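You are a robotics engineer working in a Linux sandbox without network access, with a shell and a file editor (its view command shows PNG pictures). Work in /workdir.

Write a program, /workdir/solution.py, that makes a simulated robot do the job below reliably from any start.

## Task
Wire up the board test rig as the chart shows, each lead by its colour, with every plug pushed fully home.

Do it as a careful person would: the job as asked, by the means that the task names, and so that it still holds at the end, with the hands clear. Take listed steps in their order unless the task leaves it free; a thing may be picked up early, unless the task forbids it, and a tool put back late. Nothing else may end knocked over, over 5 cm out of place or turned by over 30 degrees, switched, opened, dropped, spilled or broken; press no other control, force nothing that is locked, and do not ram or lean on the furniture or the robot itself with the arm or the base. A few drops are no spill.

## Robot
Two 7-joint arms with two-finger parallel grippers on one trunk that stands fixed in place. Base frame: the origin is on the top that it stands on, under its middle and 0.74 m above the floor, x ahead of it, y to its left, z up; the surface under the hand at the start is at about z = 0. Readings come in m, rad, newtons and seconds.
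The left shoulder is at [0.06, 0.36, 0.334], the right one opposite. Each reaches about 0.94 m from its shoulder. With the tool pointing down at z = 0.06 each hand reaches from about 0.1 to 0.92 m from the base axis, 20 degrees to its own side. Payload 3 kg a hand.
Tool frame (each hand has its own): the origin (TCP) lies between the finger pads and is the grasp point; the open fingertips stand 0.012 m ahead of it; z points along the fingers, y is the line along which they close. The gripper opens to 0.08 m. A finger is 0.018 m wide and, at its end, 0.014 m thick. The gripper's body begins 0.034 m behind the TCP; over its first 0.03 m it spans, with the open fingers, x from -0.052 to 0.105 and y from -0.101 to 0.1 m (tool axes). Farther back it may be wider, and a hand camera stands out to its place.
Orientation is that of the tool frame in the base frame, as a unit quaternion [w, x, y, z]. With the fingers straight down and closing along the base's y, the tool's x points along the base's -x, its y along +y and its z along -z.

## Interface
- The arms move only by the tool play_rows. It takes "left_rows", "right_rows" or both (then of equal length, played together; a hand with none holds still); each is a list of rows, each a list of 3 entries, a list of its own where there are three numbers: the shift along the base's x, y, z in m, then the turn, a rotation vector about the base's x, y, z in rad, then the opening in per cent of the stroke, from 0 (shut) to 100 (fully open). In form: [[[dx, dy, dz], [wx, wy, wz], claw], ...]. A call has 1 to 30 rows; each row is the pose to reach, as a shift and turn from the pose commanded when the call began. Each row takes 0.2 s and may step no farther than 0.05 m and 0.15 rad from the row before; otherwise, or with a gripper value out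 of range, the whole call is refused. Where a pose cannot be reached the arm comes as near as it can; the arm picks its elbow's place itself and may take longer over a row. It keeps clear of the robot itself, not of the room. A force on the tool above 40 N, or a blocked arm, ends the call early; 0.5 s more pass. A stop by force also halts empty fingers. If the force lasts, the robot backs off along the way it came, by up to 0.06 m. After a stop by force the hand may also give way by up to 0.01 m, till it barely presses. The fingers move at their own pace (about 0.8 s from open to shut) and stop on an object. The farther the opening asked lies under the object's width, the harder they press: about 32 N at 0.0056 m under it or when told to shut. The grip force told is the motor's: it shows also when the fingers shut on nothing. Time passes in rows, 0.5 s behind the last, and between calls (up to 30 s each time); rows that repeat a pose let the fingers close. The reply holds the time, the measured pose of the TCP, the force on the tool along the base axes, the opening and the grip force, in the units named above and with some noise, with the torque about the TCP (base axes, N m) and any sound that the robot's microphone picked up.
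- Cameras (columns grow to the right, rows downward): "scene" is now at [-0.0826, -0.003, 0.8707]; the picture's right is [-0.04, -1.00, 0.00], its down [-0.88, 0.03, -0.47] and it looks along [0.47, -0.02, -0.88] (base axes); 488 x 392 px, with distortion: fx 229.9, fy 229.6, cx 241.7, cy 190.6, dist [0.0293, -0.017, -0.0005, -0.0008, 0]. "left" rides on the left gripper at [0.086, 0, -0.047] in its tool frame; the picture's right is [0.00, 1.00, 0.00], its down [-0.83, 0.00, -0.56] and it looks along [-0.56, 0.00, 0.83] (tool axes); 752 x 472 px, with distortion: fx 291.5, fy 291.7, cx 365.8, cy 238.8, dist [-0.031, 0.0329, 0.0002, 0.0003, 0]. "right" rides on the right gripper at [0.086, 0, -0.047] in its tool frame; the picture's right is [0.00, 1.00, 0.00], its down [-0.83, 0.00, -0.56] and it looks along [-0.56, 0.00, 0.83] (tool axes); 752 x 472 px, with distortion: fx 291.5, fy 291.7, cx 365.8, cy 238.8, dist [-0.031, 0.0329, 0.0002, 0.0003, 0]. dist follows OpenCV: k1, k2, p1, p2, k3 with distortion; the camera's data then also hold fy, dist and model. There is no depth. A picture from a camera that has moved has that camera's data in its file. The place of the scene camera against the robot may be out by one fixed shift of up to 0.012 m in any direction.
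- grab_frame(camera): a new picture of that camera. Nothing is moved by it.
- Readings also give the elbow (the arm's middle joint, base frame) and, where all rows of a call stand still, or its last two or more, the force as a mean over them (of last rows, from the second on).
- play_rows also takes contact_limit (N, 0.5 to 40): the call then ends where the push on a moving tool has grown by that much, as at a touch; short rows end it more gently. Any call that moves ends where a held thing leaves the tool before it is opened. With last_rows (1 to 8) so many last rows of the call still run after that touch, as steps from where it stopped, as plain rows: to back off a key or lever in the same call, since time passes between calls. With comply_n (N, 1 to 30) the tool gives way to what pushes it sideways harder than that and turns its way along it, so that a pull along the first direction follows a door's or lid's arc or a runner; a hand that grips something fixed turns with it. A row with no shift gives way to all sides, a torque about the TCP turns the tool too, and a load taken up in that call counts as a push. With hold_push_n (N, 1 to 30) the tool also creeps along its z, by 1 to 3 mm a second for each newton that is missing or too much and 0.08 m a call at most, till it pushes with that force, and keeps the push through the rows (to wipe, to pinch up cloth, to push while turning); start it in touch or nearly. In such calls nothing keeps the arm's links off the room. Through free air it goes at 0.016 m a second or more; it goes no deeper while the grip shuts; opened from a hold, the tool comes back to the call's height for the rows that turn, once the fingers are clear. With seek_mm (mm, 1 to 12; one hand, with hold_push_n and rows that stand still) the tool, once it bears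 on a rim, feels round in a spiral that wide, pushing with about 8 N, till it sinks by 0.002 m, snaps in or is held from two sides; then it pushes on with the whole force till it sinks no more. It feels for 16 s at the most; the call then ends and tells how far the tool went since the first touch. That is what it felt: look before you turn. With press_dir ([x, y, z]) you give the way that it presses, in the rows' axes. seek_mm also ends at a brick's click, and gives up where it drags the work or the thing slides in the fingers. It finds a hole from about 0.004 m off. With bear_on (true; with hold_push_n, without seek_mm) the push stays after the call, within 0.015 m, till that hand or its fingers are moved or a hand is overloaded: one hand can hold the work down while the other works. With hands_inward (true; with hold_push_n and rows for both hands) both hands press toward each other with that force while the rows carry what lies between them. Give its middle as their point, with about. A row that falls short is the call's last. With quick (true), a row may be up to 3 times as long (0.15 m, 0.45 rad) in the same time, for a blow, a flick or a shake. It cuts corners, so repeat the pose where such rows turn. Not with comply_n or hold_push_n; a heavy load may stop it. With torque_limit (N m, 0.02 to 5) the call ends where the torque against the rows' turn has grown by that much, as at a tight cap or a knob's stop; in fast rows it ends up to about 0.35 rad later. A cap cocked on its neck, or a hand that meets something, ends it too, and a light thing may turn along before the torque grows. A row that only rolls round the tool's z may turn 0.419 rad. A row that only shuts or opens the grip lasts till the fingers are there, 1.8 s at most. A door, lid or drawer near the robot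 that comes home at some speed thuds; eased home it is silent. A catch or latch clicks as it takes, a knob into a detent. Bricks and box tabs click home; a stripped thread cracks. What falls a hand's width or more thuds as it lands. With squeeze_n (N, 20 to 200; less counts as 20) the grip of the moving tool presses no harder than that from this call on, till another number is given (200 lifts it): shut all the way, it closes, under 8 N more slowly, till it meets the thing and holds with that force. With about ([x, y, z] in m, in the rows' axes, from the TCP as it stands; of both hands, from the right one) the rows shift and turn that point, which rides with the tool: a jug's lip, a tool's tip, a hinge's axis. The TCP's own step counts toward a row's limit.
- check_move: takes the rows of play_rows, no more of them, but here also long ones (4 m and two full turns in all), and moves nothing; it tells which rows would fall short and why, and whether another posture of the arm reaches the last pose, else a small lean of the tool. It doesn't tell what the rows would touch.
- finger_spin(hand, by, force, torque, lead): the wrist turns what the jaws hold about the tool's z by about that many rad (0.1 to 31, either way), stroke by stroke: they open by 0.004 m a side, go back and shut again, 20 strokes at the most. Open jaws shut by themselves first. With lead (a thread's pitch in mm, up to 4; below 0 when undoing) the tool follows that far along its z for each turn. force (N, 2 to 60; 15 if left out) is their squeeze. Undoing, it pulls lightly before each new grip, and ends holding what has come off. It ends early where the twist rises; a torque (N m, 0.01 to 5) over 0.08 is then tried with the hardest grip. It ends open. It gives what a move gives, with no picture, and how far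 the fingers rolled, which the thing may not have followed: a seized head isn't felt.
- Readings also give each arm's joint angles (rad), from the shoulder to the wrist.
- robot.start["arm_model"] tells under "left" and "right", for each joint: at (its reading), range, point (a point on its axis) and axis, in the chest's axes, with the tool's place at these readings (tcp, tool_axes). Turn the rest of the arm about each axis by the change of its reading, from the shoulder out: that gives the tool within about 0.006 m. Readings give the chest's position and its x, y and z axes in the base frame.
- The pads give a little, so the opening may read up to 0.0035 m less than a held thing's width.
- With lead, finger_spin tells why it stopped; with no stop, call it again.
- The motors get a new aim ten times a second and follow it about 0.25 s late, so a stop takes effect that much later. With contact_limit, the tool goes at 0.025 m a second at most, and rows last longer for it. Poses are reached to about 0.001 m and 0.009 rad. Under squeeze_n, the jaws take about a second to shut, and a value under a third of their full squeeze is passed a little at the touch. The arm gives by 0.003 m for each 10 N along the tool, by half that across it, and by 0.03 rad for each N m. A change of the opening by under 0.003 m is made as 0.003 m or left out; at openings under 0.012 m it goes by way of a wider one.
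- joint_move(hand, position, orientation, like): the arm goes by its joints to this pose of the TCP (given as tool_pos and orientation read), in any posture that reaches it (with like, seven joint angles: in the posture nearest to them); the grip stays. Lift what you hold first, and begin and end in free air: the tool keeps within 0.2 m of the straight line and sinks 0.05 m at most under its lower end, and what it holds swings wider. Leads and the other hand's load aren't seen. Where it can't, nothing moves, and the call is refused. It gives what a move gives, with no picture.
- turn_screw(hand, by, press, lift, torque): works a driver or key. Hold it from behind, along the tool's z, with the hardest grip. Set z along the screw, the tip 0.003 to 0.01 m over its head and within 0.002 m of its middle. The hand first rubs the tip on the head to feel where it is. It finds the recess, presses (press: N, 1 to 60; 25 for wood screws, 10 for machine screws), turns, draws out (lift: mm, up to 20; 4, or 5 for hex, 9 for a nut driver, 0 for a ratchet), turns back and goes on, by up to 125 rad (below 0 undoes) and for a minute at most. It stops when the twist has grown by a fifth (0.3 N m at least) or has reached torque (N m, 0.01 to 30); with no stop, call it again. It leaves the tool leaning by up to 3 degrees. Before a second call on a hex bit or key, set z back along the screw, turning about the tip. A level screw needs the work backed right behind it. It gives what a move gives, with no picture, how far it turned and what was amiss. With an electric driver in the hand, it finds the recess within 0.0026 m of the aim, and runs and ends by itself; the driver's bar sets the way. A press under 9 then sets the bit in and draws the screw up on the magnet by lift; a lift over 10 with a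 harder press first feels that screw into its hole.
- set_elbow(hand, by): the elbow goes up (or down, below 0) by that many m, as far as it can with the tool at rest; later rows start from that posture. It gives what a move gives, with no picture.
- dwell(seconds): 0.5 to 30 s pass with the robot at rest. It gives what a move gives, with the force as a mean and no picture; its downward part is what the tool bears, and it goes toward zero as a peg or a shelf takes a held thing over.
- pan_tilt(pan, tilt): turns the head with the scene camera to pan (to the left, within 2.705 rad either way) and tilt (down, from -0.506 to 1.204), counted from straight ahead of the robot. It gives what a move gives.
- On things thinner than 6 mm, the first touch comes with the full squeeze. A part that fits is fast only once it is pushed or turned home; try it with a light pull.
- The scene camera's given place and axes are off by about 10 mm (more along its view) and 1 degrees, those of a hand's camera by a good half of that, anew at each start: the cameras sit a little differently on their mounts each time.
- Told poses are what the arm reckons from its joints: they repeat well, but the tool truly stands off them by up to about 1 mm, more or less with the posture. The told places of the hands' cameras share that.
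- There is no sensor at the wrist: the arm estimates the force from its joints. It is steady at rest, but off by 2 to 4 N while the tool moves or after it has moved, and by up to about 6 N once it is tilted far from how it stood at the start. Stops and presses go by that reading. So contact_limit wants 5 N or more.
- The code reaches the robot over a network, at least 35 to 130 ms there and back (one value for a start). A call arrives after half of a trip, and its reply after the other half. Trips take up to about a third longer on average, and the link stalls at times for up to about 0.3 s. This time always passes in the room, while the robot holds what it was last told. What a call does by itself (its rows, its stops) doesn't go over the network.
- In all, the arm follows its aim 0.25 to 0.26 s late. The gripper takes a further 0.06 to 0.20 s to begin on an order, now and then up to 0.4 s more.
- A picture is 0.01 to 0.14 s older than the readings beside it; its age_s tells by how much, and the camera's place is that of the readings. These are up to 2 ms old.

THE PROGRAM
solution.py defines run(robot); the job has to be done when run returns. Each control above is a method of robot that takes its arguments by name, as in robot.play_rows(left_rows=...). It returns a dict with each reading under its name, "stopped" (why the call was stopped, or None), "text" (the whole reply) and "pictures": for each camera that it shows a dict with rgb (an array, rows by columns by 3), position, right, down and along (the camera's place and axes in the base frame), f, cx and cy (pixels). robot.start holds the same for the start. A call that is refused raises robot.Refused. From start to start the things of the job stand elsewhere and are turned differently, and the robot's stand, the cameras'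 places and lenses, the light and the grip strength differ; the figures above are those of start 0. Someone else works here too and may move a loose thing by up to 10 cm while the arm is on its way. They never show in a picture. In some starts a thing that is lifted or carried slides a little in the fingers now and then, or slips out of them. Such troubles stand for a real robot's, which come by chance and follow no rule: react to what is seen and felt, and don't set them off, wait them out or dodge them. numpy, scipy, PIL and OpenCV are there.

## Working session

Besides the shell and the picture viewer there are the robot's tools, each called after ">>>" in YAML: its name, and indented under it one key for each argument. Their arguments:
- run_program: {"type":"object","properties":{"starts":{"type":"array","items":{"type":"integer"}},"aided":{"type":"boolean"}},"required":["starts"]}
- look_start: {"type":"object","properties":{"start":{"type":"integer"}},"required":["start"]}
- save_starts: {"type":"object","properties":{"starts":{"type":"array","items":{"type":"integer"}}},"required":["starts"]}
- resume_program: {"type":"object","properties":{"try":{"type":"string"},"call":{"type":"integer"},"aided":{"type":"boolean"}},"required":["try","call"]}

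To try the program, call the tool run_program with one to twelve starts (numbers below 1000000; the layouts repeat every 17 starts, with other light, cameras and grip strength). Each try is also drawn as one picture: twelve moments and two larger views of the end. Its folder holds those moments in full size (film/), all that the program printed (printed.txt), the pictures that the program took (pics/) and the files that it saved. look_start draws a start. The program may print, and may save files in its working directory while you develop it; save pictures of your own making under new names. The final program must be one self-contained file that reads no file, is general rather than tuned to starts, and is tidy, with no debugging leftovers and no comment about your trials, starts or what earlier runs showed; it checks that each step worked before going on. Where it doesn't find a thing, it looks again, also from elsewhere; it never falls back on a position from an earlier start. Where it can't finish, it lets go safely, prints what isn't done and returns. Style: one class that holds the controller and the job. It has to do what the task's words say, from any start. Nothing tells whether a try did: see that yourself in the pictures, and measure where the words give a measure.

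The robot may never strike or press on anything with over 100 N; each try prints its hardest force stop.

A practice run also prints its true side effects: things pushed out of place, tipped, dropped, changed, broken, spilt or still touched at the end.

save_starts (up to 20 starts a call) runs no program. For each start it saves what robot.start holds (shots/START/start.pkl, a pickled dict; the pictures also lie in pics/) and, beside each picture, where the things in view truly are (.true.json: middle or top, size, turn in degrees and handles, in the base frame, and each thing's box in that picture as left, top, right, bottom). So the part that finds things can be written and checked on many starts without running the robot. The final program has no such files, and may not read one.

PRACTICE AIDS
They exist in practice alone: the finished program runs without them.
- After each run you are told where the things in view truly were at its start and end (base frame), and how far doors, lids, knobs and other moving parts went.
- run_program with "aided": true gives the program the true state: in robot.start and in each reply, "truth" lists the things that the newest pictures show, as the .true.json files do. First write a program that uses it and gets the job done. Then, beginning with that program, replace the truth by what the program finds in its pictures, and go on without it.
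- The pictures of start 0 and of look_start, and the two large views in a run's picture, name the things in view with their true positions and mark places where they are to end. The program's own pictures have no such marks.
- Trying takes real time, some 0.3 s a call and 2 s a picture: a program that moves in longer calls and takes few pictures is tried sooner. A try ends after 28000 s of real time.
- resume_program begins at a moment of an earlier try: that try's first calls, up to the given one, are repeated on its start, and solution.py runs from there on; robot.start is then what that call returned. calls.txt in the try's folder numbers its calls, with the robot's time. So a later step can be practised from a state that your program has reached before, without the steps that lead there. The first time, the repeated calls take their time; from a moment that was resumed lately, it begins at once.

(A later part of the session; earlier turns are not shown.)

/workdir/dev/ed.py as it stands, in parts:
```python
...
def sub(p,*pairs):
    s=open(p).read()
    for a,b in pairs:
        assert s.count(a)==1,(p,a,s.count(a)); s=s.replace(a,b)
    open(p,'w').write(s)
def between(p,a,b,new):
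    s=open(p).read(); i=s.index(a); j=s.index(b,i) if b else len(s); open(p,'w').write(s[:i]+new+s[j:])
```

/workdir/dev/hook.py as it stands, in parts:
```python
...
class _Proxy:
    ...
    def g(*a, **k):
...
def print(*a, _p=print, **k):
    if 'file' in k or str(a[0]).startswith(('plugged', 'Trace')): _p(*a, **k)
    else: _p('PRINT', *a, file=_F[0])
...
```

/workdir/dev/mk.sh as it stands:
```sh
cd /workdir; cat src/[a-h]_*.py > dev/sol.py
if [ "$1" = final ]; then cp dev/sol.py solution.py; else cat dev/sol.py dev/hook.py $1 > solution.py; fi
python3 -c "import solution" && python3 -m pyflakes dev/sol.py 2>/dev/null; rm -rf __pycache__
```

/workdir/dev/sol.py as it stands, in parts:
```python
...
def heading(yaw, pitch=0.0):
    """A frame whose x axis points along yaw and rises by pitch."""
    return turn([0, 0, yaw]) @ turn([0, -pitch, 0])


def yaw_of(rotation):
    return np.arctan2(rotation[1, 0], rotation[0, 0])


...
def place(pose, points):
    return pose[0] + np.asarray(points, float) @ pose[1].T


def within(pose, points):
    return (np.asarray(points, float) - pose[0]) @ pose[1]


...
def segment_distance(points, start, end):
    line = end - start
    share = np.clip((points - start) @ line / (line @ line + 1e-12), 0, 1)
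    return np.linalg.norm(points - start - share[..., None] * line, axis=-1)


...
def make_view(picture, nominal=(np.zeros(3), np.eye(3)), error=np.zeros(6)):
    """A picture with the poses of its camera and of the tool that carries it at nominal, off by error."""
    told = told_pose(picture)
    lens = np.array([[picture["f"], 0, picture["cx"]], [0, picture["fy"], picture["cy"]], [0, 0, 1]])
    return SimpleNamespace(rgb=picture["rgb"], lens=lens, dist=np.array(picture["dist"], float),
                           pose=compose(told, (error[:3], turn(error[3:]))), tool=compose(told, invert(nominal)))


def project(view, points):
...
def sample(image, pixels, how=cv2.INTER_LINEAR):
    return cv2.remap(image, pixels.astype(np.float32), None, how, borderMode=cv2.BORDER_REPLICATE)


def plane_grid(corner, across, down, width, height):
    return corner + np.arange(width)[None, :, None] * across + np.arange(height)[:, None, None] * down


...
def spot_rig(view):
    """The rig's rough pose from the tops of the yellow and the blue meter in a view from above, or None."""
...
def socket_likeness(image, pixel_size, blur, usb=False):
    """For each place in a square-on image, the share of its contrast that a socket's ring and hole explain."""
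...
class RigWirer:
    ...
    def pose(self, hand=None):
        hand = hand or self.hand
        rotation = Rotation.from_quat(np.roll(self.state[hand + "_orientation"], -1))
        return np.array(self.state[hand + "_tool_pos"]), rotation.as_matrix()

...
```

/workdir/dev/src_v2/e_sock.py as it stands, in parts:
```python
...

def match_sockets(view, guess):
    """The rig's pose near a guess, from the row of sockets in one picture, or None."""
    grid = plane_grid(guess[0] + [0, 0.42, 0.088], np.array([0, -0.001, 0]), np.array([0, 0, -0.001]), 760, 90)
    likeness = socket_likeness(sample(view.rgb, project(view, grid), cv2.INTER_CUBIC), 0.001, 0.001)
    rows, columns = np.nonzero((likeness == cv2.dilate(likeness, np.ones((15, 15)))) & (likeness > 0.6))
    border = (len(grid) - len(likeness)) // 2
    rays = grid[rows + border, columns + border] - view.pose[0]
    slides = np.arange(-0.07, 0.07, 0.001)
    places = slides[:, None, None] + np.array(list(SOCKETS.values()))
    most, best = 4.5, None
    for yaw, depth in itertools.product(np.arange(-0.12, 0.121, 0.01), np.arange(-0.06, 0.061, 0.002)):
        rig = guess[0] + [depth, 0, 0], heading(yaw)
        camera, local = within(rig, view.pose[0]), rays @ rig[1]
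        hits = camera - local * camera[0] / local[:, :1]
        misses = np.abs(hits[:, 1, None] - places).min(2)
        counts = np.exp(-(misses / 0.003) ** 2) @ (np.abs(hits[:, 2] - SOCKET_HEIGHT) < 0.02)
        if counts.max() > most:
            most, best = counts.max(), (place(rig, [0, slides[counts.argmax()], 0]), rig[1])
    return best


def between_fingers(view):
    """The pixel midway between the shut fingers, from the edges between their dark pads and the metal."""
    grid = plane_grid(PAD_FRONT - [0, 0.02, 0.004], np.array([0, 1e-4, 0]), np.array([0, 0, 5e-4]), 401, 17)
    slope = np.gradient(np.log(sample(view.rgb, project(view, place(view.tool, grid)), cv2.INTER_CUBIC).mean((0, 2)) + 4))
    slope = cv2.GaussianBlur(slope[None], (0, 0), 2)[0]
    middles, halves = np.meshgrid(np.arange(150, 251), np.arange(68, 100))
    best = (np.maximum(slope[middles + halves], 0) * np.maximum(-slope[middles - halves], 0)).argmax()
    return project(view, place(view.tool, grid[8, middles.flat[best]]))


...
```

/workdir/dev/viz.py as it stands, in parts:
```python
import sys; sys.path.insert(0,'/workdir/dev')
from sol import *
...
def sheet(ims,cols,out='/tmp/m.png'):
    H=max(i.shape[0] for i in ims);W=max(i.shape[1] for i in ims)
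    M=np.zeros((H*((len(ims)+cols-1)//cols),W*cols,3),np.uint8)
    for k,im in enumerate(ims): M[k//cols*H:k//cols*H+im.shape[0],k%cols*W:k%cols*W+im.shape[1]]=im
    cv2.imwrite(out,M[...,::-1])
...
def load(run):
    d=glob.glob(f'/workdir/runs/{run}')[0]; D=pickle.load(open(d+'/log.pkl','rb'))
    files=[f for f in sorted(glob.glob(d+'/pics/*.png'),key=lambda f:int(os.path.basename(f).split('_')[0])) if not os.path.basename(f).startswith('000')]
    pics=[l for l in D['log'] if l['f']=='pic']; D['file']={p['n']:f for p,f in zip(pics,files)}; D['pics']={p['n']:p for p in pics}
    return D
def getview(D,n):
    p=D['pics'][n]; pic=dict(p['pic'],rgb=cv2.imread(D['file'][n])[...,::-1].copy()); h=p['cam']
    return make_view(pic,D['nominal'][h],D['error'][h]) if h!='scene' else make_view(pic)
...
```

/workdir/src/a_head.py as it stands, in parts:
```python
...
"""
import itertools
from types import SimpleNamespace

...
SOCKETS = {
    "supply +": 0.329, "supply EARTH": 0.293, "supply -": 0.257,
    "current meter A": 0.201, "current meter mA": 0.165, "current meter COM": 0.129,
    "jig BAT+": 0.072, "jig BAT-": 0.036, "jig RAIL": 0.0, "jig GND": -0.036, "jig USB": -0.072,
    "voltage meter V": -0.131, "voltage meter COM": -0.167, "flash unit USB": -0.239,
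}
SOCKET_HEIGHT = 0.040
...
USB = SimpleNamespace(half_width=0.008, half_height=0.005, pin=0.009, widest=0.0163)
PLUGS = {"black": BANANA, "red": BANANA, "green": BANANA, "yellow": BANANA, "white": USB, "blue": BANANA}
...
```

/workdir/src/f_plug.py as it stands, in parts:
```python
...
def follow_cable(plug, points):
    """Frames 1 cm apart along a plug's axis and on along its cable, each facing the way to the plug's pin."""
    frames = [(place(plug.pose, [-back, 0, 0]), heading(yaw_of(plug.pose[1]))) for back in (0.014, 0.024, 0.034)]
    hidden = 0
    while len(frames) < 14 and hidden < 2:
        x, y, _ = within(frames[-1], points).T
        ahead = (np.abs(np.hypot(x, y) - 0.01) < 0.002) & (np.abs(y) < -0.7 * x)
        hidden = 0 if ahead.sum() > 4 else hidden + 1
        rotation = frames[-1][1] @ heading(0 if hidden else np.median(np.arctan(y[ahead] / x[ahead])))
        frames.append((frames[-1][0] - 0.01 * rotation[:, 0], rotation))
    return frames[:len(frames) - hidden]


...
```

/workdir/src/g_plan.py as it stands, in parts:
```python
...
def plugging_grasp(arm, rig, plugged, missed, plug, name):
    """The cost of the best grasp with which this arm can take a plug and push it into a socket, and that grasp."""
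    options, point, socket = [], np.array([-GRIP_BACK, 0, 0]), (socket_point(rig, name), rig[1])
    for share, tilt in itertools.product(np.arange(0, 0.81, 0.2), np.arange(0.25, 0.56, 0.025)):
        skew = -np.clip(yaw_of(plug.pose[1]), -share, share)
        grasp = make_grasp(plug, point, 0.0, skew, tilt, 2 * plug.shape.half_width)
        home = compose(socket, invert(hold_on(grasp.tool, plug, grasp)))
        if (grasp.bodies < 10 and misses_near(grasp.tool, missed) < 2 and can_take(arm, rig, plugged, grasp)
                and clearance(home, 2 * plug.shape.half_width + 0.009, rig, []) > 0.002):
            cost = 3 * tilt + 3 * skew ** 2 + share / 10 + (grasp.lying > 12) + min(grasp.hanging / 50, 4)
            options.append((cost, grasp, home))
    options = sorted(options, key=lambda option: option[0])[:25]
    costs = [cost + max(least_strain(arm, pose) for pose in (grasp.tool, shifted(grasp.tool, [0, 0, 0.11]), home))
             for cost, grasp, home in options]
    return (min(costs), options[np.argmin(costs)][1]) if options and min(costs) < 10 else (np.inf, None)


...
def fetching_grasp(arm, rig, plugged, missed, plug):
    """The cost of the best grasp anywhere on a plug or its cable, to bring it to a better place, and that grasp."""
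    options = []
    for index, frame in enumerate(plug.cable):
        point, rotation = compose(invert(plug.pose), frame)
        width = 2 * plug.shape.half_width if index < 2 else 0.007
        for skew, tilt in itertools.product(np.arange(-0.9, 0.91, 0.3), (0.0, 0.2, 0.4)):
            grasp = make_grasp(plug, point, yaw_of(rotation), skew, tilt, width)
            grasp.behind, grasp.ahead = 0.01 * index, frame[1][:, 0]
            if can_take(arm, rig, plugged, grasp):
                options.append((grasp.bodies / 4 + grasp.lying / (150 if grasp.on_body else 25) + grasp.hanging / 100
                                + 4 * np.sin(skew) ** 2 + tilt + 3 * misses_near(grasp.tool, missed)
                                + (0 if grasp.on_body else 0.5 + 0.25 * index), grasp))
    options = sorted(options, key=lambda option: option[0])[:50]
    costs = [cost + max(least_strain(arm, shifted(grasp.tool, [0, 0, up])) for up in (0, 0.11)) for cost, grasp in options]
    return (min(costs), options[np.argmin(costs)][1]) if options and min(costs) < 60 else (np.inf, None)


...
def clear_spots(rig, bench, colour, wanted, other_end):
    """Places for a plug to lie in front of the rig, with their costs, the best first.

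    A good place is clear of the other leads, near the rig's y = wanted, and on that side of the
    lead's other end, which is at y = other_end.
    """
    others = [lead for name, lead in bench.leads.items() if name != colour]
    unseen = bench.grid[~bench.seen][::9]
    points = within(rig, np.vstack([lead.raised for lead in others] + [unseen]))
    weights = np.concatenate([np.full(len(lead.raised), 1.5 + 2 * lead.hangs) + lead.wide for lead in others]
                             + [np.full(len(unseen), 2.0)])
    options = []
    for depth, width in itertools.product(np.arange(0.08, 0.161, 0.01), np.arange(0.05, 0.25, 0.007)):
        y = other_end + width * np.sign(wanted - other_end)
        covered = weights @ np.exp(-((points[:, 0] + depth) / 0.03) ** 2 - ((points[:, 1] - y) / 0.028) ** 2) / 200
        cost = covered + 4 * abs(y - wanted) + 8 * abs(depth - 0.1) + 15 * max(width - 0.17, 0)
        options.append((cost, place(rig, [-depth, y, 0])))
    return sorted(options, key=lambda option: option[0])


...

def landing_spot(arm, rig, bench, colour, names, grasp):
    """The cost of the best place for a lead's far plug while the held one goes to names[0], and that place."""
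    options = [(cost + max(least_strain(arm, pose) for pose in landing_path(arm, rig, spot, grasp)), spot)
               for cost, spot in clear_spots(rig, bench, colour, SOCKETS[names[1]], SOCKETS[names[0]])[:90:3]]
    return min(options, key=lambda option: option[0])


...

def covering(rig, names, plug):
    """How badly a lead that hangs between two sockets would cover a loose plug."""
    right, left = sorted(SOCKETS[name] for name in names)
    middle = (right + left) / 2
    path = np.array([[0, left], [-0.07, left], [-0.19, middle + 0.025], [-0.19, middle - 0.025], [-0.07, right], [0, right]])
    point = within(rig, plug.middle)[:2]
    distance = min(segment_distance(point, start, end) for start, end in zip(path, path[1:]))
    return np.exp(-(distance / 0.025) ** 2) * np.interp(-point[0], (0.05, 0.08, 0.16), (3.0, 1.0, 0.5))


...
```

```bash
cd /workdir; sh dev/mk.sh; python3 - <<'E'
import sys; sys.path.insert(0,'dev')
from viz import *
import json
for t in json.load(open('shots/7/pics/000_scene.true.json'))['things'] if isinstance(json.load(open('shots/7/pics/000_scene.true.json')),dict) else json.load(open('shots/7/pics/000_scene.true.json')):
    print(t['name'],t.get('centre'),t.get('yaw'))
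D=load('015_start7')
p=D['pics'][15]; pic=dict(p['pic'],rgb=cv2.imread(D['file'][15])[...,::-1].copy())
view=make_view(pic); guess=(np.array([.518,-.0326,0]),np.eye(3))
grid = plane_grid(guess[0] + [0, 0.42, 0.088], np.array([0, -0.001, 0]), np.array([0, 0, -0.001]), 760, 90)
im=sample(view.rgb, project(view, grid), cv2.INTER_CUBIC)
lk=socket_likeness(im,0.001,0.001)
print(lk.max()); rows, columns = np.nonzero((lk == cv2.dilate(lk, np.ones((15, 15)))) & (lk > 0.45)); print([(r,c,round(float(lk[r,c]),2)) for r,c in zip(rows,columns)])
sheet([cv2.resize(im,None,fx=2,fy=2), np.dstack([cv2.resize((np.clip(lk,0,1)*255).astype(np.uint8),None,fx=2,fy=2)]*3)],1)
E
```

```text
black rig lead [0.26, 0.248, 0.003] None
red rig lead [0.325, 0.109, 0.003] None
red test plug [0.429, 0.164, 0.006] -74.0
red test plug [0.445, 0.129, 0.006] -76.0
green rig lead [0.236, 0.075, 0.003] None
green test plug [0.353, 0.052, 0.006] -112.0
green test plug [0.34, 0.013, 0.006] -110.0
yellow rig lead [0.281, -0.106, 0.003] None
yellow test plug [0.38, -0.037, 0.006] -63.0
yellow test plug [0.396, -0.076, 0.006] -70.0
white rig lead [0.25, -0.171, 0.003] None
white test plug [0.355, -0.141, 0.005] -85.0
white test plug [0.374, -0.175, 0.005] -85.0
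blue rig lead [0.294, -0.288, 0.003] None
blue test plug [0.412, -0.307, 0.006] -89.0
0.8024024
[(np.int64(0), np.int64(341), 0.53), (np.int64(0), np.int64(459), 0.48), (np.int64(1), np.int64(144), 0.48), (np.int64(21), np.int64(144), 0.5), (np.int64(36), np.int64(82), 0.61), (np.int64(42), np.int64(154), 0.51), (np.int64(42), np.int64(466), 0.49), (np.int64(65), np.int64(154), 0.8), (np.int64(65), np.int64(201), 0.76), (np.int64(65), np.int64(247), 0.53), (np.int64(65), np.int64(321), 0.69), (np.int64(65), np.int64(368), 0.52), (np.int64(65), np.int64(415), 0.56)]
```

View /tmp/m.png

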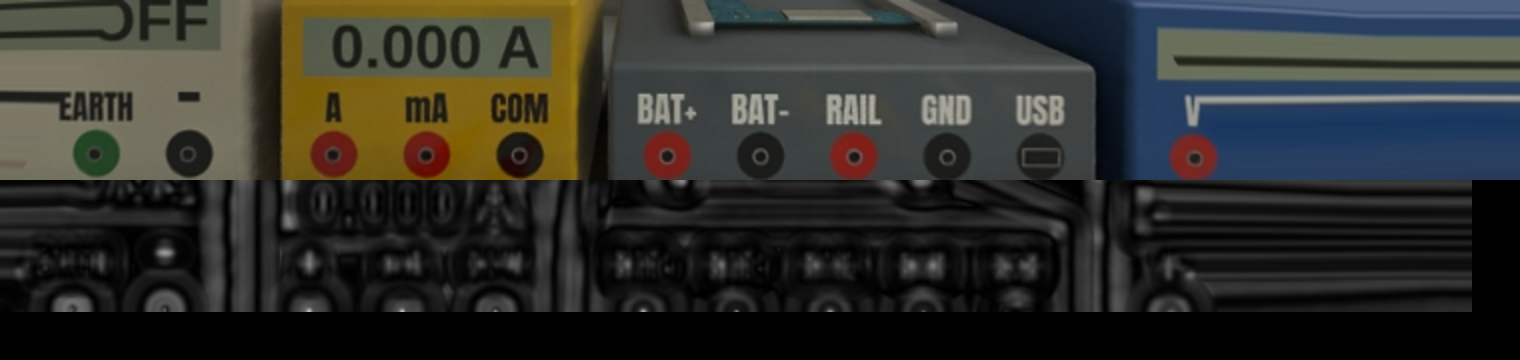

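```bash
cd /workdir; python3 - <<'E'
import sys; sys.path.insert(0,'dev')
from viz import *
ims=[]
for r in sorted(glob.glob('runs/01[3-5]_*')):
    try: D=load(os.path.basename(r))
    except Exception as e: continue
    n=min(D['pics']); view=getview(D,n); g=spot_rig(view)
    print(r,g[0]*1000,{h:(v[0]*1000,round(np.degrees(yaw_of(v[1])),1)) for h,v in D['rigs'].items()})
    grid = plane_grid(np.array([0.72, 0.6, 0.1]), np.array([0, -0.004, 0]), np.array([-0.004, 0, 0]), 300, 95)
    if '015' in r: ims.append(cv2.resize(sample(view.rgb, project(view, grid)),None,fx=2,fy=2))
sheet(ims,2)
E
```

```text
runs/013_start14 [ 421.3 -138.1   -0. ] {'left': (array([ 420.2, -116.9,    0. ]), np.float64(0.3)), 'right': (array([ 420.2, -118.1,    0. ]), np.float64(0.1))}
runs/013_start8 [ 486.4 -152.5    0. ] {'left': (array([ 471.7, -118.7,    0. ]), np.float64(-0.2)), 'right': (array([ 469.8, -118.9,    0. ]), np.float64(0.0))}
runs/014_start16 [ 471.4 -140.     0. ] {'left': (array([ 469.9, -118.4,    0. ]), np.float64(-0.2)), 'right': (array([ 469.4, -117.2,    0. ]), np.float64(0.2))}
runs/014_start5 [463.5  -5.4   0. ] {'left': (array([470.4, -17.9,   0. ]), np.float64(0.0)), 'right': (array([470. , -18.3,   0. ]), np.float64(-0.2))}
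runs/015_start1 [485.4 -27.5  -0. ] {'left': (array([470.5, -17.7,   0. ]), np.float64(0.2)), 'right': (array([470.6, -18.3,   0. ]), np.float64(-0.0))}
runs/015_start12 [459.5  67.5   0. ] {'left': (array([470. ,  81.6,   0. ]), np.float64(-0.2)), 'right': (array([469.7,  82. ,   0. ]), np.float64(0.4))}
runs/015_start14 [ 421.2 -138.3   -0. ] {'left': (array([ 420., -117.,    0.]), np.float64(0.3)), 'right': (array([ 419.8, -118. ,    0. ]), np.float64(0.0))}
runs/015_start2 [471.5 -66.6   0. ] {'left': (array([470.7, -67.9,   0. ]), np.float64(0.2)), 'right': (array([471.2, -68.5,   0. ]), np.float64(-0.3))}
runs/015_start3 [451.5 -19.1   0. ] {'left': (array([469.4, -18.5,   0. ]), np.float64(-0.1)), 'right': (array([470.2, -18.3,   0. ]), np.float64(-0.1))}
runs/015_start7 [518.1 -32.6  -0. ] {}
```

View /tmp/m.png

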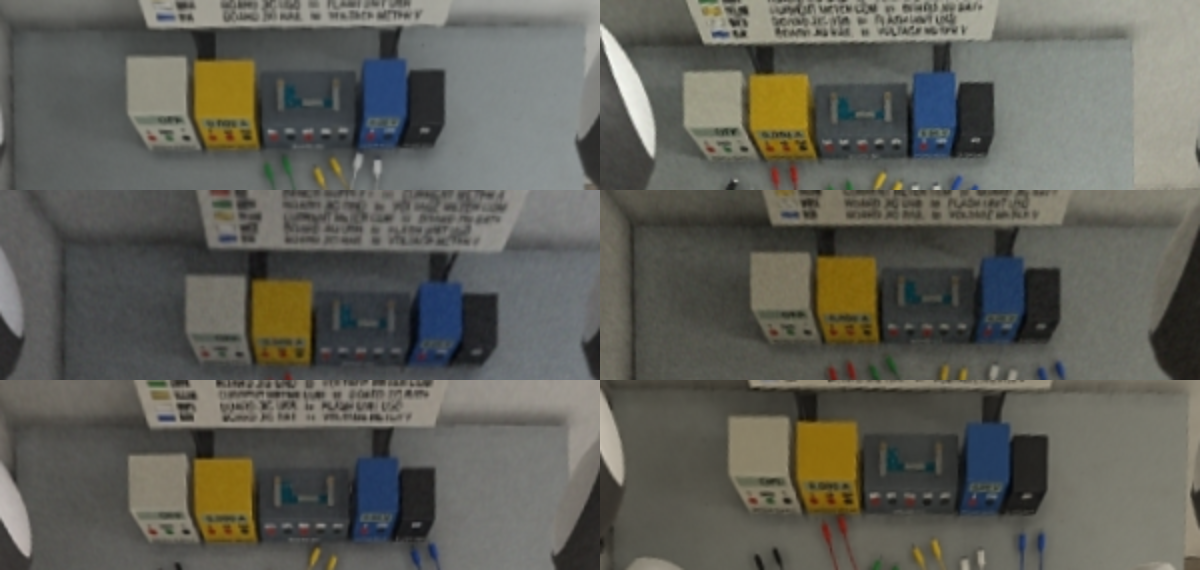

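```bash
cd /workdir; Q=1 python3 dev/ev.py 015_start12 | cut -c1-220 | head -90
```

```text
== 015_start12
#277 FETCH l green 422,173 y-10 c1.4 >GND @-64 s-0.2 h110 
   #286 !! take ('something lies under the hand')
   #291 !! next_step LookupError('a plug lies where no hand can take it')
   PRINT The green lead has to wait: a plug lies where no hand can take i
#299 r black 384,351 y-35 c1.7 >BAT- s0.4 b2 l3 h47 
   #302 #302 REFUSED joint_move it found no way there; not
   #304 #304 REFUSED joint_move it found no way there; not
#347 FETCH r black 450,391 y52 c1.5 >- @-94 s-0.4  
#371 l black 371,240 y15 c1.9 >- s0.0 b4 h4 
   #399 > reseat (<black [455.2 339.1 39.6] yaw -0 c0.95>,
   #419 STOP stopped in row 3 (left hand): the force on the tool passed its limit at 40 N (the readings are 
   #435 STOP stopped in row 4 (left hand): the force on the tool passed its limit at 43 N (the readings are 
   #452 STOP stopped in row 3 (left hand): the force on the tool passed its limit at 42 N (the readings are 
   #459 !! push_home ('the plug does not snap home')
   #460 POP
#492 FETCH l green 428,162 y-9 c1.4 >GND @-64 s0.1 l2 h173 
   #500 !! take ('something lies under the hand')
   #505 !! next_step LookupError('a plug lies where no hand can take it')
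   PRINT The green lead has to wait: a plug lies where no hand can take i
#509 l black 392,240 y22 c1.9 >- s0.0 b1 h1 
   #546 > reseat (<black [454.4 117.5 39.5] yaw 0 c1.00>, 
   #588 !! push_home ('the plug does not snap home')
   #589 POP
#609 FETCH l green 433,166 y-3 c1.5 >COM @-84 s0.0 l18 h106 
   #622 !! lay_down ('the lead is caught or has left the fingers')
   #625 !! lay_down ('the lead is caught or has left the fingers')
   PRINT The plug is put down on the spot: the lead is caught or has left
#636 FETCH r green 421,159 y-8 c1.4 >COM @-94 s0.1 l49 h47 
   #650 !! lay_down ('the lead is caught or has left the fingers')
   #653 !! lay_down ('the lead is caught or has left the fingers')
   PRINT The plug is put down on the spot: the lead is caught or has left
#661 FETCH r green 386,176 y34 c1.5 >COM @-74 s0.2 l39 h69 
   #671 !! take ('the cable is not between the fingers')
#678 FETCH r green 380,172 y34 c1.5 >COM @-14 s-0.9 l28 h378 
   #686 !! take ('something lies under the hand')
#691 FETCH r green 370,150 y43 c1.2 >COM @-54 s0.2 l102 h153 
#713 FETCH r green 377,-103 y-12 c1.7 >COM @-54 s0.2 l4 h2 
#763 FETCH r black 383,231 y-2 c1.6 >BAT- @-44 s0.0  
#789 r black 364,155 y-45 c1.7 >BAT- s0.0 l49 h155 
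   #827 > reseat (<white [ 455.9 -157.6 40.2] yaw -1 c0.88
   #856 STOP stopped in row 5 (right hand): the force on the tool passed its limit at 40 N (the readings are
   #863 !! push_home ('the plug does not snap home')
   #864 POP
#929 FETCH l green 386,-90 y25 c1.7 >GND @-44 s-0.4 b8 l105 h42 
#949 FETCH l green 311,70 y-44 c1.7 >COM @-14 s-0.6  
```

```bash
cd /workdir; grep -n "push_home" runs/015_start2/notes.txt | cut -c1-100; awk '/> enter/{c++} c==10' runs/015_start2/notes.txt | head -5 | cut -c1-150
```

```text
89:> push_home (_, [ 470.4 -235.5   39.8] e[ 0.   0.  -0.3], [-17.7  -0.   14.6] e[ 180.   -15.7 -18
131:> push_home (_, [ 471.1 -104.2   39.7] e[ 0.   0.  -0.3], [-18.    0.   14.4] e[-179.9  -14.4  1
178:> push_home (_, [471.8  61.2  39.7] e[ 0.   0.  -0.3], [-17.7  -0.   14.8] e[ 179.9  -15.6 -180.
224:> push_home (_, [471.6   3.8  39.9] e[ 0.   0.  -0.3], [-16.9  -0.   15.7] e[ 179.9  -18.5 -180.
278:> push_home (_, [472.8 261.4  39.3] e[ 0.   0.  -0.3], [-14.3   0.1  18.1] e[-179.8  -27.2  179.
353:> push_home (_, [472.2 134.   39.1] e[ 0.   0.  -0.3], [-17.6  -0.   14.7] e[ 179.9  -16.2 -180.
418:> push_home (_, [ 471.3 -306.9   40. ] e[0.  0.  0.2], [-18.    0.1  14.5] e[-179.8  -14.3  179.
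484:> push_home (_, [ 470.9 -139.9   39.4] e[0.  0.  0.2], [-17.9   0.   14.8] e[-180.   -14.3  180.
550:> push_home (_, [470.7 -67.9  40. ] e[0.  0.  0.2], [-18.3  -0.   13.3] e[ 179.8  -14.4 -180. ],
610:> push_home (_, [ 471.  -198.9   40. ] e[0.  0.  0.2], [-17.7  -0.   14.7] e[ 179.9  -15.6 -180.
748:> push_home (_, [471.4 -32.5  40. ] e[ 0.   0.  -0.3], [-17.4   0.   17.1] e[-179.9  -13.9  180.
794:> push_home (_, [472.5 190.   39.7] e[ 0.   0.  -0.3], [-13.9   0.1  18.8] e[-179.8  -27.3  179.
> enter (_, [ 471.  -198.9   40. ] e[0.  0.  0.2], [-17.7  -0.   14.7] e[ 179.9  -15.6 -180. ])
   #382 play_ l t735 [ 3.4 -0.2 -4. ] -> [ 427.8 -198.8   74.1] F [-1.4 -0.9  0.8] g10.9 q    
   #383 play_ l t736 [  1.2  -0.2 -24.7] -> [ 429.  -199.2   48.8] F [-1.8 -1.9  1.6] g10.9 q    
   #384 play_ l t738 [2.  0.2 0.6] -> [ 430.3 -198.5   49.3] F [-1.  -2.9  1.1] g10.9 q    
   #385 play_ l t740 [10.5  0.   0. ] -> [ 440.7 -199.    49.3] F [-4.3 -1.5  2.7] g10.9 q    
```

```bash
cd /workdir; sed -n 268,312p runs/015_start2/notes.txt | cut -c1-170; echo; for r in 015_start2 015_start3 015_start12 015_start14 015_start1; do awk '/> push_home/{n=0;on=1;s=$3" "$4" "$5" "$6; next} on&&/#[0-9]+ play/{n++; if($0~/snap/){match($0,/F \[[^]]*\]/); printf "%d%s%s ", n, $3, substr($0,RSTART+1,RLENGTH-1); on=0}} /!! push_home/{printf "FAIL "; on=0}' runs/$r/notes.txt | tr -s ' '; echo; done
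```

```text
   #172 play_ r t341 [0. 0. 0.] -> [445.2 261.7  50.6] F [-7.7  0.1  1.4] g10.9 q   STOP stopped in row 4 (right hand): it sank and bears again, or is held from two sides
left_tool_pos: [0.5998, 0.3296, 0.7796]
left_orientation: [0.343, -0.002, 0.939, -0.001]
left_force: [-1.1, -2.5, 1.7]
left_mean force: [-1.08, -2.72, 1.38]
left_ft_torque: [0.24, 0.11, -0.09]
left_finger_gap: 0.0
left_finger_force: 27.7
left_joint angles: [2.068, 0.358, -2.335, 1.379, 
= enter [ 1390. -1810.   850.]
> push_home (_, [472.8 261.4  39.3] e[ 0.   0.  -0.3], [-14.3   0.1  18.1] e[-179.8  -27.2  179.9], [ 1390. -1810.   850.])
   #173 play_ r t343 [-0.4 -0.2 -1.8] -> [445.1 261.7  50.6] F [ 0.3 -2.6  4. ] g10.9 q    
   #174 play_ r t345 [ 8.1 -0.   0. ] -> [445.3 262.   50.5] F [-15.   -8.1   5.4] g10.9 q    
   #175 play_ r t347 [ 6.3 -0.   0. ] -> [445.9 262.3  50.4] F [-29.4 -14.1   7.7] g10.9 q    
   #176 play_ r t349 [ 1.9 -0.   0. ] -> [446.1 262.   50.6] F [-36.  -19.7   9.9] g10.9 q   STOP stopped in row 4 (right hand): the force on the tool passed its limit at
   #177 play_ r t350 [-1.3 -0.5 -3.8] -> [446.  262.2  50.3] F [ 1.9 -4.9  7.7] g10.9 q    
   #178 play_ r t352 [ 7.1 -0.   0. ] -> [446.1 262.3  50. ] F [-13.8 -10.9   8.9] g10.9 q    
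   #179 play_ r t355 [ 6.6 -0.   0. ] -> [446.2 262.4  50. ] F [-28.2 -16.9  11.3] g10.9 q    
   #180 play_ r t356 [ 2.3 -0.   0. ] -> [446.2 262.1  50.1] F [ 1.4 -2.9  1.4] g10.9 q   STOP stopped in row 3 (right hand): the force on the tool passed its limit at 44
   #181 play_ r t358 [ 6.9 -0.   0. ] -> [446.3 262.3  50.1] F [-15.3 -10.8   4.1] g10.9 q    
   #182 play_ r t360 [ 6.2 -0.   0. ] -> [446.9 262.4  49.9] F [-28.1 -16.6   6.6] g10.9 q    
   #183 play_ r t362 [ 2.3 -0.   0. ] -> [447.4 262.4  49.9] F [-33.  -18.2   6.9] g10.9 q    
   #184 play_ r t364 [-16.8  -0.5   0.7] -> [447.5 262.   50.2] F [ 6.6  1.9 -1.2] g10.9 q    
   #185 play_ r t366 [ 5.6 -0.   0. ] -> [447.5 262.1  50.1] F [-6.4 -6.2  2.9] g10.9 q    
   #186 play_ r t368 [ 5.6 -0.   0. ] -> [447.5 262.2  50.1] F [-18.4 -11.7   5. ] g10.9 q    
   #187 play_ r t370 [ 5.2 -0.   0. ] -> [447.7 262.3  50.1] F [-30.6 -17.5   7.2] g10.9 q    
   #188 play_ r t371 [ 1.5 -0.   0. ] -> [448.  262.1  50.2] F [-34.8 -18.7   7.4] g10.9 q   STOP stopped in row 4 (right hand): the force on the tool passed its limit at
   #189 play_ r t372 [-3.2 -0.6 -5.4] -> [447.8 262.1  49.8] F [ 6.9 -1.7  9. ] g10.9 q    
   #190 play_ r t374 [ 5.1 -0.   0. ] -> [447.9 262.2  49.2] F [-5.3 -7.2 11.3] g10.9 q    
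   #191 play_ r t377 [ 5. -0.  0.] -> [448.  262.3  49.1] F [-17.4 -12.9  13.5] g10.9 q    
   #192 play_ r t379 [ 4.9 -0.   0. ] -> [448.2 262.3  49. ] F [-27.6 -18.   15.1] g10.9 q    
   #193 play_ r t380 [ 2.5 -0.   0. ] -> [448.4 262.1  49.1] F [ 2.7 -1.7  1.2] g10.9 q   STOP stopped in row 4 (right hand): the force on the tool passed its limit at 42
   #194 play_ r t382 [ 4.4 -0.   0. ] -> [448.3 262.1  49.3] F [-7.4 -5.3  2.8] g10.9 q    
   #195 play_ r t384 [ 4.6 -0.   0. ] -> [448.3 262.1  49.2] F [-17.5 -10.5   4.8] g10.9 q    
   #196 play_ r t386 [ 4.6 -0.   0. ] -> [449.3 262.3  48.9] F [-28.8 -16.9   7. ] g10.9 q  snap  
   #197 play_ r t387 [0. 0. 0.] -> [449.3 262.1  48.9] F [ 1.7 -0.7  1.4] g21.1 q    
   #198 play_ r t389 [-12.    0.1  30. ] -> [449.3 262.7  78.7] F [-0.2 -0.7 -0.2] g21.1 q    
   #199 play_ r t396 [  0.    0.  171.3] -> [449.7 262.1 250.2] F [ 0.3 -1.5 -0.3] g21.1 q [ 1.7  0.7 -0.7  1.6  0.   0.8  1.1]   
> next_step (red)
   #200 joint r t398  -> [401.5 218.6 244.2] F [ 0.5 -0.5  0. ] g21.1 q [ 1.5  0.6 -0.6  1.6  0.4  1.1  0.8]   
   #201 joint r t399  -> [377.7 196.6 239.4] F [0.4 0.5 0.4] g21.1 q [ 1.4  0.5 -0.5  1.6  0.5  1.3  0.7]   
   #202 PIC
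= look_down <black [314.4 111.7   6. ] yaw 88 c1.08> <red [408.7  99.    5.7] yaw 13 c1.97>
> locate (red)
   #203 joint r t402  -> [446.9  99.  150.3] F [-1.5 -1.   0.6] g21.1 q [ 1.2  0.6 -0.5  1.8  0.6  1.2  0.5]   

2r [-19.1 -1.2 3.1] 1r [-8.9 0.5 2.3] 2r [-19.8 -3.6 5.2] 2r [-14.1 -3.7 4.8] 24r [-28.8 -16.9 7. ] 2l [-13.8 2.8 4. ] 3l [-20.9 5.2 1.9] 2l [-11.7 -0.3 2.4] 2l [-10. 3.1 6.5] 2r [-10.1 0.3 1.5] 1r [-18.6 -8.8 4.1] 
2r [-9.3 -7.5 3.6] 2r [-16. -4.7 1.6] 1r [-10.8 -5.3 1.1] 2r [-10.9 -1.8 -3.1] 1l [-9. 3. 0.4] 2r [-7.9 -3.4 1.2] 2l [-8.5 4.5 -5. ] 2l [-17.4 -12.1 -0.1] 3r [-21.8 -9.9 7.2] 3l [-12.6 7.9 -3.7] 1l [-12.9 4.1 0.3] FAIL FAIL 1r [-11.8 -2.4 1.6] 1r [-12.8 -4.4 2.6] 
2l [-14.9 -1.7 -1.2] 1l [-9.7 -0.9 -1.2] 2l [-16.2 -1.7 3.3] 3l [-18.5 -0.9 2.6] 2l [-20. -0. 3.7] 2l [-13.5 1.8 2.8] 2l [-17.1 4.4 4.7] 3l [-18.8 4.3 5.2] 3r [-13.4 -1.5 1.2] 2l [-16.7 -3.5 -2.9] FAIL 2l [-17. -1.4 0.1] FAIL 3r [-24.2 -6.4 -1.1] FAIL 3l [-13.4 5. 4.3] 2l [-10.2 1.7 2.8] 1l [-16.9 1.9 4.6] 
2r [-12.4 -2.6 -2. ] 2r [-12. -0.6 0.3] 2r [-15.3 -2.1 1.9] 2l [-7.7 1.5 1.4] 1l [-8.3 1.4 2. ] 2l [-12.2 3.8 2.6] 1l [-9. 2.6 3. ] 1l [-7.3 3.3 2.7] 4l [-22.7 5.5 0.2] 2r [-14.1 -3.1 -2. ] 3l [-20.2 4.7 -0.9] 
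2l [-13.9 -0.3 -4. ] 3r [-16.2 -2.8 2.3] 2r [-18.7 -1.4 4.7] 3r [-11.6 -0.9 1. ] 3l [-16.4 4.1 -1.5] 2l [-20.3 7. 0.4] 3l [-19.5 4.1 -1.9] FAIL 2l [-14.9 1.9 1.6] 2l [-21.4 7. 3.7] 2r [-15.7 -0.4 4. ] 2r [-9.3 -2.4 2.4] FAIL FAIL 3l [-22.3 11.1 3.3] FAIL 
```

```bash
cd /workdir; cp -r src dev/src_v3; cat dev/ed.py; cat dev/ex7.py | head -60; grep -h "no longer where" runs/015_*/notes.txt | wc -l; grep -B8 "!! take.*no longer where" runs/015_*/notes.txt | grep -E "= fit|> take|PIC" | cut -c1-200
```

```text
import os
os.chdir('/workdir/src')
def sub(p,*pairs):
    s=open(p).read()
    for a,b in pairs:
        assert s.count(a)==1,(p,a,s.count(a)); s=s.replace(a,b)
    open(p,'w').write(s)
def between(p,a,b,new):
    s=open(p).read(); i=s.index(a); j=s.index(b,i) if b else len(s); open(p,'w').write(s[:i]+new+s[j:])

def _exp(self):
    self.wiring = CHART
    self.find_rig()
    RigWirer.lift_wanted = lambda s, a, b: True
    globals()['crossing_leads'] = lambda l, c: ['red'] if c == 'white' and not _ST.__dict__.get('once') else []
    def lp(arm, rig, spot, grasp):
        side, top = inward(arm), HANG_HEIGHT - grasp.behind
        return [(place((spot, rig[1]), [-back, side * aside, max(top - drop, 0.13)]), rig[1] @ fingers_down(0, grasp.tilt))
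            for back, aside, drop in ((0.02, 0.02, 0.0), (0.02, 0.02, 0.06), (0.07, 0.025, 0.15), (0.11, 0.035, 0.25), (0.09, 0.07, 0.32))]
    globals()['landing_path'] = lp
    self.attempt(self.advance, 'white'); _ST.once = True
    self.look_down(place(self.rig, [-0.1, -0.15, 0]))
    print([(t['name'], t['centre'], t['yaw'], t['tilt']) for t in _ST.truth if 'white test' in t['name']])
    for k in range(2):
        if self.free_sockets('white'): self.attempt(self.advance, 'white')
    self.look_down(place(self.rig, [-0.1, -0.15, 0]))
    print([(t['name'], t['centre'], t['yaw'], t['tilt']) for t in _ST.truth if 'white test' in t['name']])
RigWirer.run = _exp
6
runs/015_start1/notes.txt-> take (<green [398.7 -36.9   8. ] yaw 29 c1.71>, <at [-21.   0.] yaw 0.0 tilt 0.25 b0 l0 h0>)
runs/015_start1/notes.txt-   #528 PIC
runs/015_start1/notes.txt-= fit [410.9 -30.1   8. ] e[ 3.   0.1 29.2] -> [410.4 -32.    7.3] e[ 3.3  0.4 26.1] 25/63
runs/015_start1/notes.txt-> take (<green [398.5 -37.    8. ] yaw 29 c1.74>, <at [-21.   0.] yaw 0.0 tilt 0.25 b0 l0 h0>)
runs/015_start1/notes.txt-   #537 PIC
runs/015_start1/notes.txt-= fit [410.7 -30.2   8. ] e[ 3.1  0.1 29.1] -> [412.2 -31.1   7. ] e[ 4.3  2.1 25.3] 25/63
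```

```bash
cd /workdir; grep -B8 "!! take.*no longer where" runs/015_*/notes.txt | grep -c . ; python3 - <<'E'
import sys; sys.path.insert(0,'dev')
from viz import *
D=load('015_start1'); ims=[]
for n in (528,537):
    v=getview(D,n); ims.append(v.rgb)
    print([(t['name'],t['centre'],t['yaw'],t['tilt']) for t in D['pics'][n]['truth'] if 'green test' in t['name']])
sheet(ims,2)
E
grep -l "_exp" dev/ex*.py; cat dev/ex6.py
```

```text
19
[('green test plug', [0.4, -0.036, 0.011], -87.0, 67), ('green test plug', [0.458, -0.185, 0.04], -90.0, 90)]
[('green test plug', [0.4, -0.036, 0.011], -87.0, 67), ('green test plug', [0.458, -0.185, 0.04], -90.0, 90)]
dev/ex4.py
dev/ex5.py
dev/ex6.py
dev/ex7.py

def _exp(self):
    self.wiring = CHART
    self.find_rig()
    for colour, name in (('red', 'current meter A'), ('white', 'flash unit USB')):
        step = self.next_step(colour); self.use(step.hand)
        plug, grasp = step.plug, step.grasp; name = step.names[0]
        self.take(plug, grasp, step.bench)
        self.held, hold = step, hold_on(self.pose(), plug, grasp)
        self.lift(plug, grasp)
        socket = self.aim(plug, name, hold)
        last = 0
        for e in (0, 5, 0, 10, 0, 14, 0):
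            pivot = np.array([-GRIP_BACK, 0, 0.003]); R = turn([0, np.radians(e), 0])
            h = compose(hold, (pivot - R @ pivot, R))
            t0 = _ST.clock
            try:
                self.push_home(plug.shape, socket, h, self.enter(plug.shape, socket, h)); res = 'ok'
            except RuntimeError as x: res = str(x)
            d = self.depth(plug.shape, socket, h)
            heard = []; F = []
            back = 0
            for k in range(14):
                self.play(-0.002 * socket[1][:, 0], hold=2, contact_limit=40); heard.append(self.state.get('heard')); F.append(round(self.force[0]))
                if self.depth(plug.shape, socket, h) < 0: break
            self.move(compose(shifted(socket, -(plug.shape.pin + 0.012) * socket[1][:, 0] + [0, 0, 0.02]), invert(h)))
            self.look()
            print(colour, e - last, res, 't%.0f' % (_ST.clock - t0), 'depth %.1f' % (d * 1000), F, set(heard), [(t['tilt'], t['centre']) for t in _ST.truth if t['name'] == colour + ' test plug' and t['centre'][2] > 0.03])
            last = e
        self.let_go()
RigWirer.run = _exp
```

View /tmp/m.png

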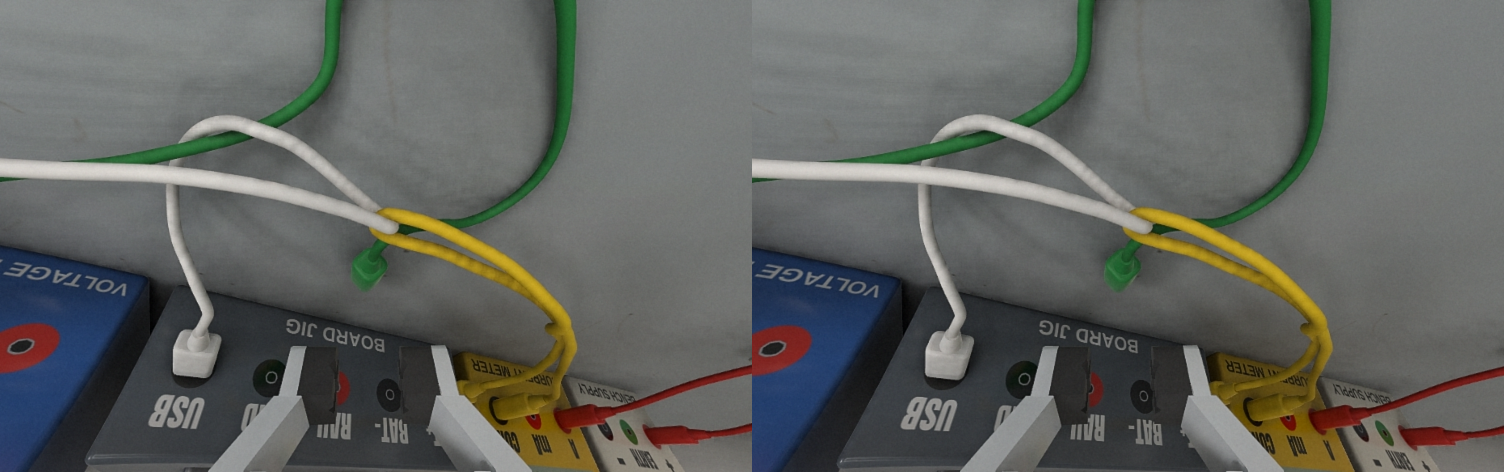

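```bash
cd /workdir; python3 - <<'E'
import sys; sys.path.insert(0,'/workdir/dev')
from ed import *
sub('a_head.py',('import itertools\n','import functools\nimport itertools\n'))
between('e_sock.py','def match_sockets','def between_fingers','''def socket_rays(view, origin):
    """The directions from the camera to all that looks like a socket on a rig's front at about this origin."""
    grid = plane_grid(origin + [0, 0.44, 0.088], np.array([0, -0.001, 0]), np.array([0, 0, -0.001]), 800, 96)
    likeness = socket_likeness(sample(view.rgb, project(view, grid), cv2.INTER_CUBIC), 0.001, 0.001)
    rows, columns = np.nonzero((likeness == cv2.dilate(likeness, np.ones((15, 15)))) & (likeness > 0.6))
    border = (len(grid) - len(likeness)) // 2
    return grid[rows + border, columns + border] - view.pose[0]


def match_sockets(view, guess):
    """The rig's pose near a guess, from the row of sockets in one picture, or None."""
    slides = np.arange(-0.09, 0.09, 0.001)
    places = slides[:, None, None] + np.array(list(SOCKETS.values()))
    most, best = 4.5, None
    for plane in np.arange(-0.08, 0.081, 0.016):
        rays = socket_rays(view, guess[0] + [plane, 0, 0])
        for yaw, depth in itertools.product(np.arange(-0.12, 0.121, 0.01), np.arange(-0.008, 0.009, 0.002)):
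            rig = guess[0] + [plane + depth, 0, 0], heading(yaw)
            camera, local = within(rig, view.pose[0]), rays @ rig[1]
            hits = camera - local * camera[0] / local[:, :1]
            misses = np.abs(hits[:, 1, None] - places).min(2)
            counts = np.exp(-(misses / 0.003) ** 2) @ (np.abs(hits[:, 2] - SOCKET_HEIGHT) < 0.02)
            if counts.max() > most:
                most, best = counts.max(), (place(rig, [0, slides[counts.argmax()], 0]), rig[1])
    return best


''')
sub('f_plug.py',('len(frames) < 14','len(frames) < 21'))
sub('g_plan.py',('grasp.hanging / 100\n','grasp.hanging / 50\n'),
 ("+ (0 if grasp.on_body else 0.5 + 0.25 * index), grasp))","+ (0 if grasp.on_body else 0.5 + 0.2 * index), grasp))"),
 ("""        cost = covered + 4 * abs(y - wanted) + 8 * abs(depth - 0.1) + 15 * max(width - 0.17, 0)
""","""        too_wide = max(width - min(abs(wanted - other_end) + 0.03, 0.17), 0)
        cost = covered + 4 * abs(y - wanted) + 8 * abs(depth - 0.1) + 30 * too_wide
"""),
 ('def landing_spot(arm, rig, bench, colour, names, grasp):\n    """The cost of the best place for a lead\'s far plug while the held one goes to names[0], and that place."""',
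  'def landing_spot(arm, rig, bench, colour, goals, grasp):\n    """The cost of the best place for a lead\'s far plug while the held one goes to y = goals[0], and that place."""'),
 ('colour, SOCKETS[names[1]], SOCKETS[names[0]])[:90:3]]','colour, goals[1], goals[0])[:90:3]]'))
between('g_plan.py','def covering',None,'''def waiting_place(name, partner):
    """Where along the rig the plug for a socket waits: beside its lead's other plug, which is in partner."""
    return SOCKETS[partner] + 0.055 * np.sign(SOCKETS[name] - SOCKETS[partner])


def covering(name, partner, point):
    """How badly the cable that hangs from a socket toward its partner covers a plug at a point of the rig's frame."""
    middle, half = (SOCKETS[name] + SOCKETS[partner]) / 2, (SOCKETS[name] - SOCKETS[partner]) / 2
    bend = 0.23 - 1.57 * abs(half)
    path = np.array([[0, middle + half]] + [[-bend - abs(half) * np.sin(angle), middle + half * np.cos(angle)]
                                            for angle in np.linspace(0, np.pi / 2, 4)])
    distance = min(segment_distance(point[:2], start, end) for start, end in zip(path, path[1:]))
    return np.exp(-(distance / 0.028) ** 2) * np.interp(-point[0], (0.05, 0.08, 0.16), (2.5, 1.2, 0.7))


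def next_sockets(rig, wiring, loose, plugged, colours):
    """The lead to go on with and the sockets to fill now, in the order in which cables cover loose plugs least.

    One free plug is enough to take a lead. Where that helps, a lead's second plug waits for other leads.
    """
    partner = {name: other for names in wiring.values() for name, other in (names, names[::-1])}

    def covers(colour, point):
        return {name: covering(name, partner[name], point) for name in partner if name not in wiring[colour]}

    lying = {colour: [(covers(colour, within(rig, plug.middle)), plug.crowding) for plug in loose[colour]]
             for colour in colours}
    waiting = {name: [(covers(colour, np.array([-0.1, waiting_place(name, partner[name])])), {})]
               for colour in colours for name in wiring[colour]}

    @functools.cache
    def best(filled):
        options = []
        for colour in colours:
            free = tuple(name for name in wiring[colour] if name not in filled)
            if not free:
                continue
            plugs = waiting[free[0]] if len(free) == 1 and partner[free[0]] not in plugged else lying[colour]
            costs = [sum(cover.get(name, 0) for name in filled) ** 1.5 * (3 if PLUGS[colour] is USB else 1)
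                     + sum(crowding.get(other, 0) for other in colours if other != colour and filled.isdisjoint(wiring[other]))
                     for cover, crowding in plugs]
            cost = min(costs, default=0) + 0.3 * max(costs, default=0)
            for names in [free] + [(name,) for name in free if len(free) == 2 and PLUGS[colour] is not USB]:
                options.append((cost + 0.7 * (names != free) + best(filled.union(names))[0], colour, names))
        return min(options, default=(0.0, None, ()))

    return best(frozenset(plugged))[1:]
''')
E
sh dev/mk.sh; cat > dev/t30.py <<'E'
import sys; sys.path.insert(0,'/workdir/dev')
from viz import *
import json,time
for r in sorted(glob.glob('/workdir/runs/01[3-5]_*')):
    try: D=load(os.path.basename(r))
    except Exception: continue
    ns=sorted(D['pics']); g=spot_rig(getview(D,ns[0])); p=D['pics'][ns[1]]
    v=make_view(dict(p['pic'],rgb=cv2.imread(D['file'][ns[1]])[...,::-1].copy())); t=time.time(); m=match_sockets(v,g)
    print(r[-12:],g[0]*1000,m and (m[0]*1000,round(np.degrees(yaw_of(m[1])),1)),D['rigs'] and D['rigs']['left'][0]*1000,'%.1fs'%(time.time()-t))
E
python3 dev/t30.py
```

```text
/013_start14 [ 421.3 -138.1   -0. ] (array([ 423.3, -120.1,   -0. ]), np.float64(-0.0)) [ 420.2 -116.9    0. ] 0.5s
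s/013_start8 [ 486.4 -152.5    0. ] (array([ 464.8, -118.5,    0. ]), np.float64(-0.6)) [ 471.7 -118.7    0. ] 0.4s
/014_start16 [ 471.4 -140.     0. ] (array([ 475., -107.,    0.]), np.float64(0.6)) [ 469.9 -118.4    0. ] 0.4s
s/014_start5 [463.5  -5.4   0. ] (array([469.5, -17.4,   0. ]), np.float64(-0.0)) [470.4 -17.9   0. ] 0.5s
s/015_start1 [485.4 -27.5  -0. ] (array([471.3, -16.5,  -0. ]), np.float64(0.6)) [470.5 -17.7   0. ] 0.5s
/015_start12 [459.5  67.5   0. ] (array([467.6,  74.5,   0. ]), np.float64(-0.6)) [470.   81.6   0. ] 0.5s
/015_start14 [ 421.2 -138.3   -0. ] (array([ 423.2, -120.3,   -0. ]), np.float64(-0.0)) [ 420. -117.    0.] 0.5s
s/015_start2 [471.5 -66.6   0. ] (array([471.5, -70.6,   0. ]), np.float64(-0.0)) [470.7 -67.9   0. ] 0.4s
s/015_start3 [451.5 -19.1   0. ] (array([473.5, -18.1,   0. ]), np.float64(-0.0)) [469.4 -18.5   0. ] 0.6s
s/015_start7 [518.1 -32.6  -0. ] (array([472.1, -14.6,  -0. ]), np.float64(-0.0)) {} 0.3sTraceback (most recent call last):
  File "<string>", line 1, in <module>
    import solution
  File "/workdir/solution.py", line 1543, in <module>
    if _n != 'hold_on': globals()[_n] = _wrap(globals()[_n], False, False)
                                              ~~~~~~~~~^^^^
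KeyError: 'best_order'
```

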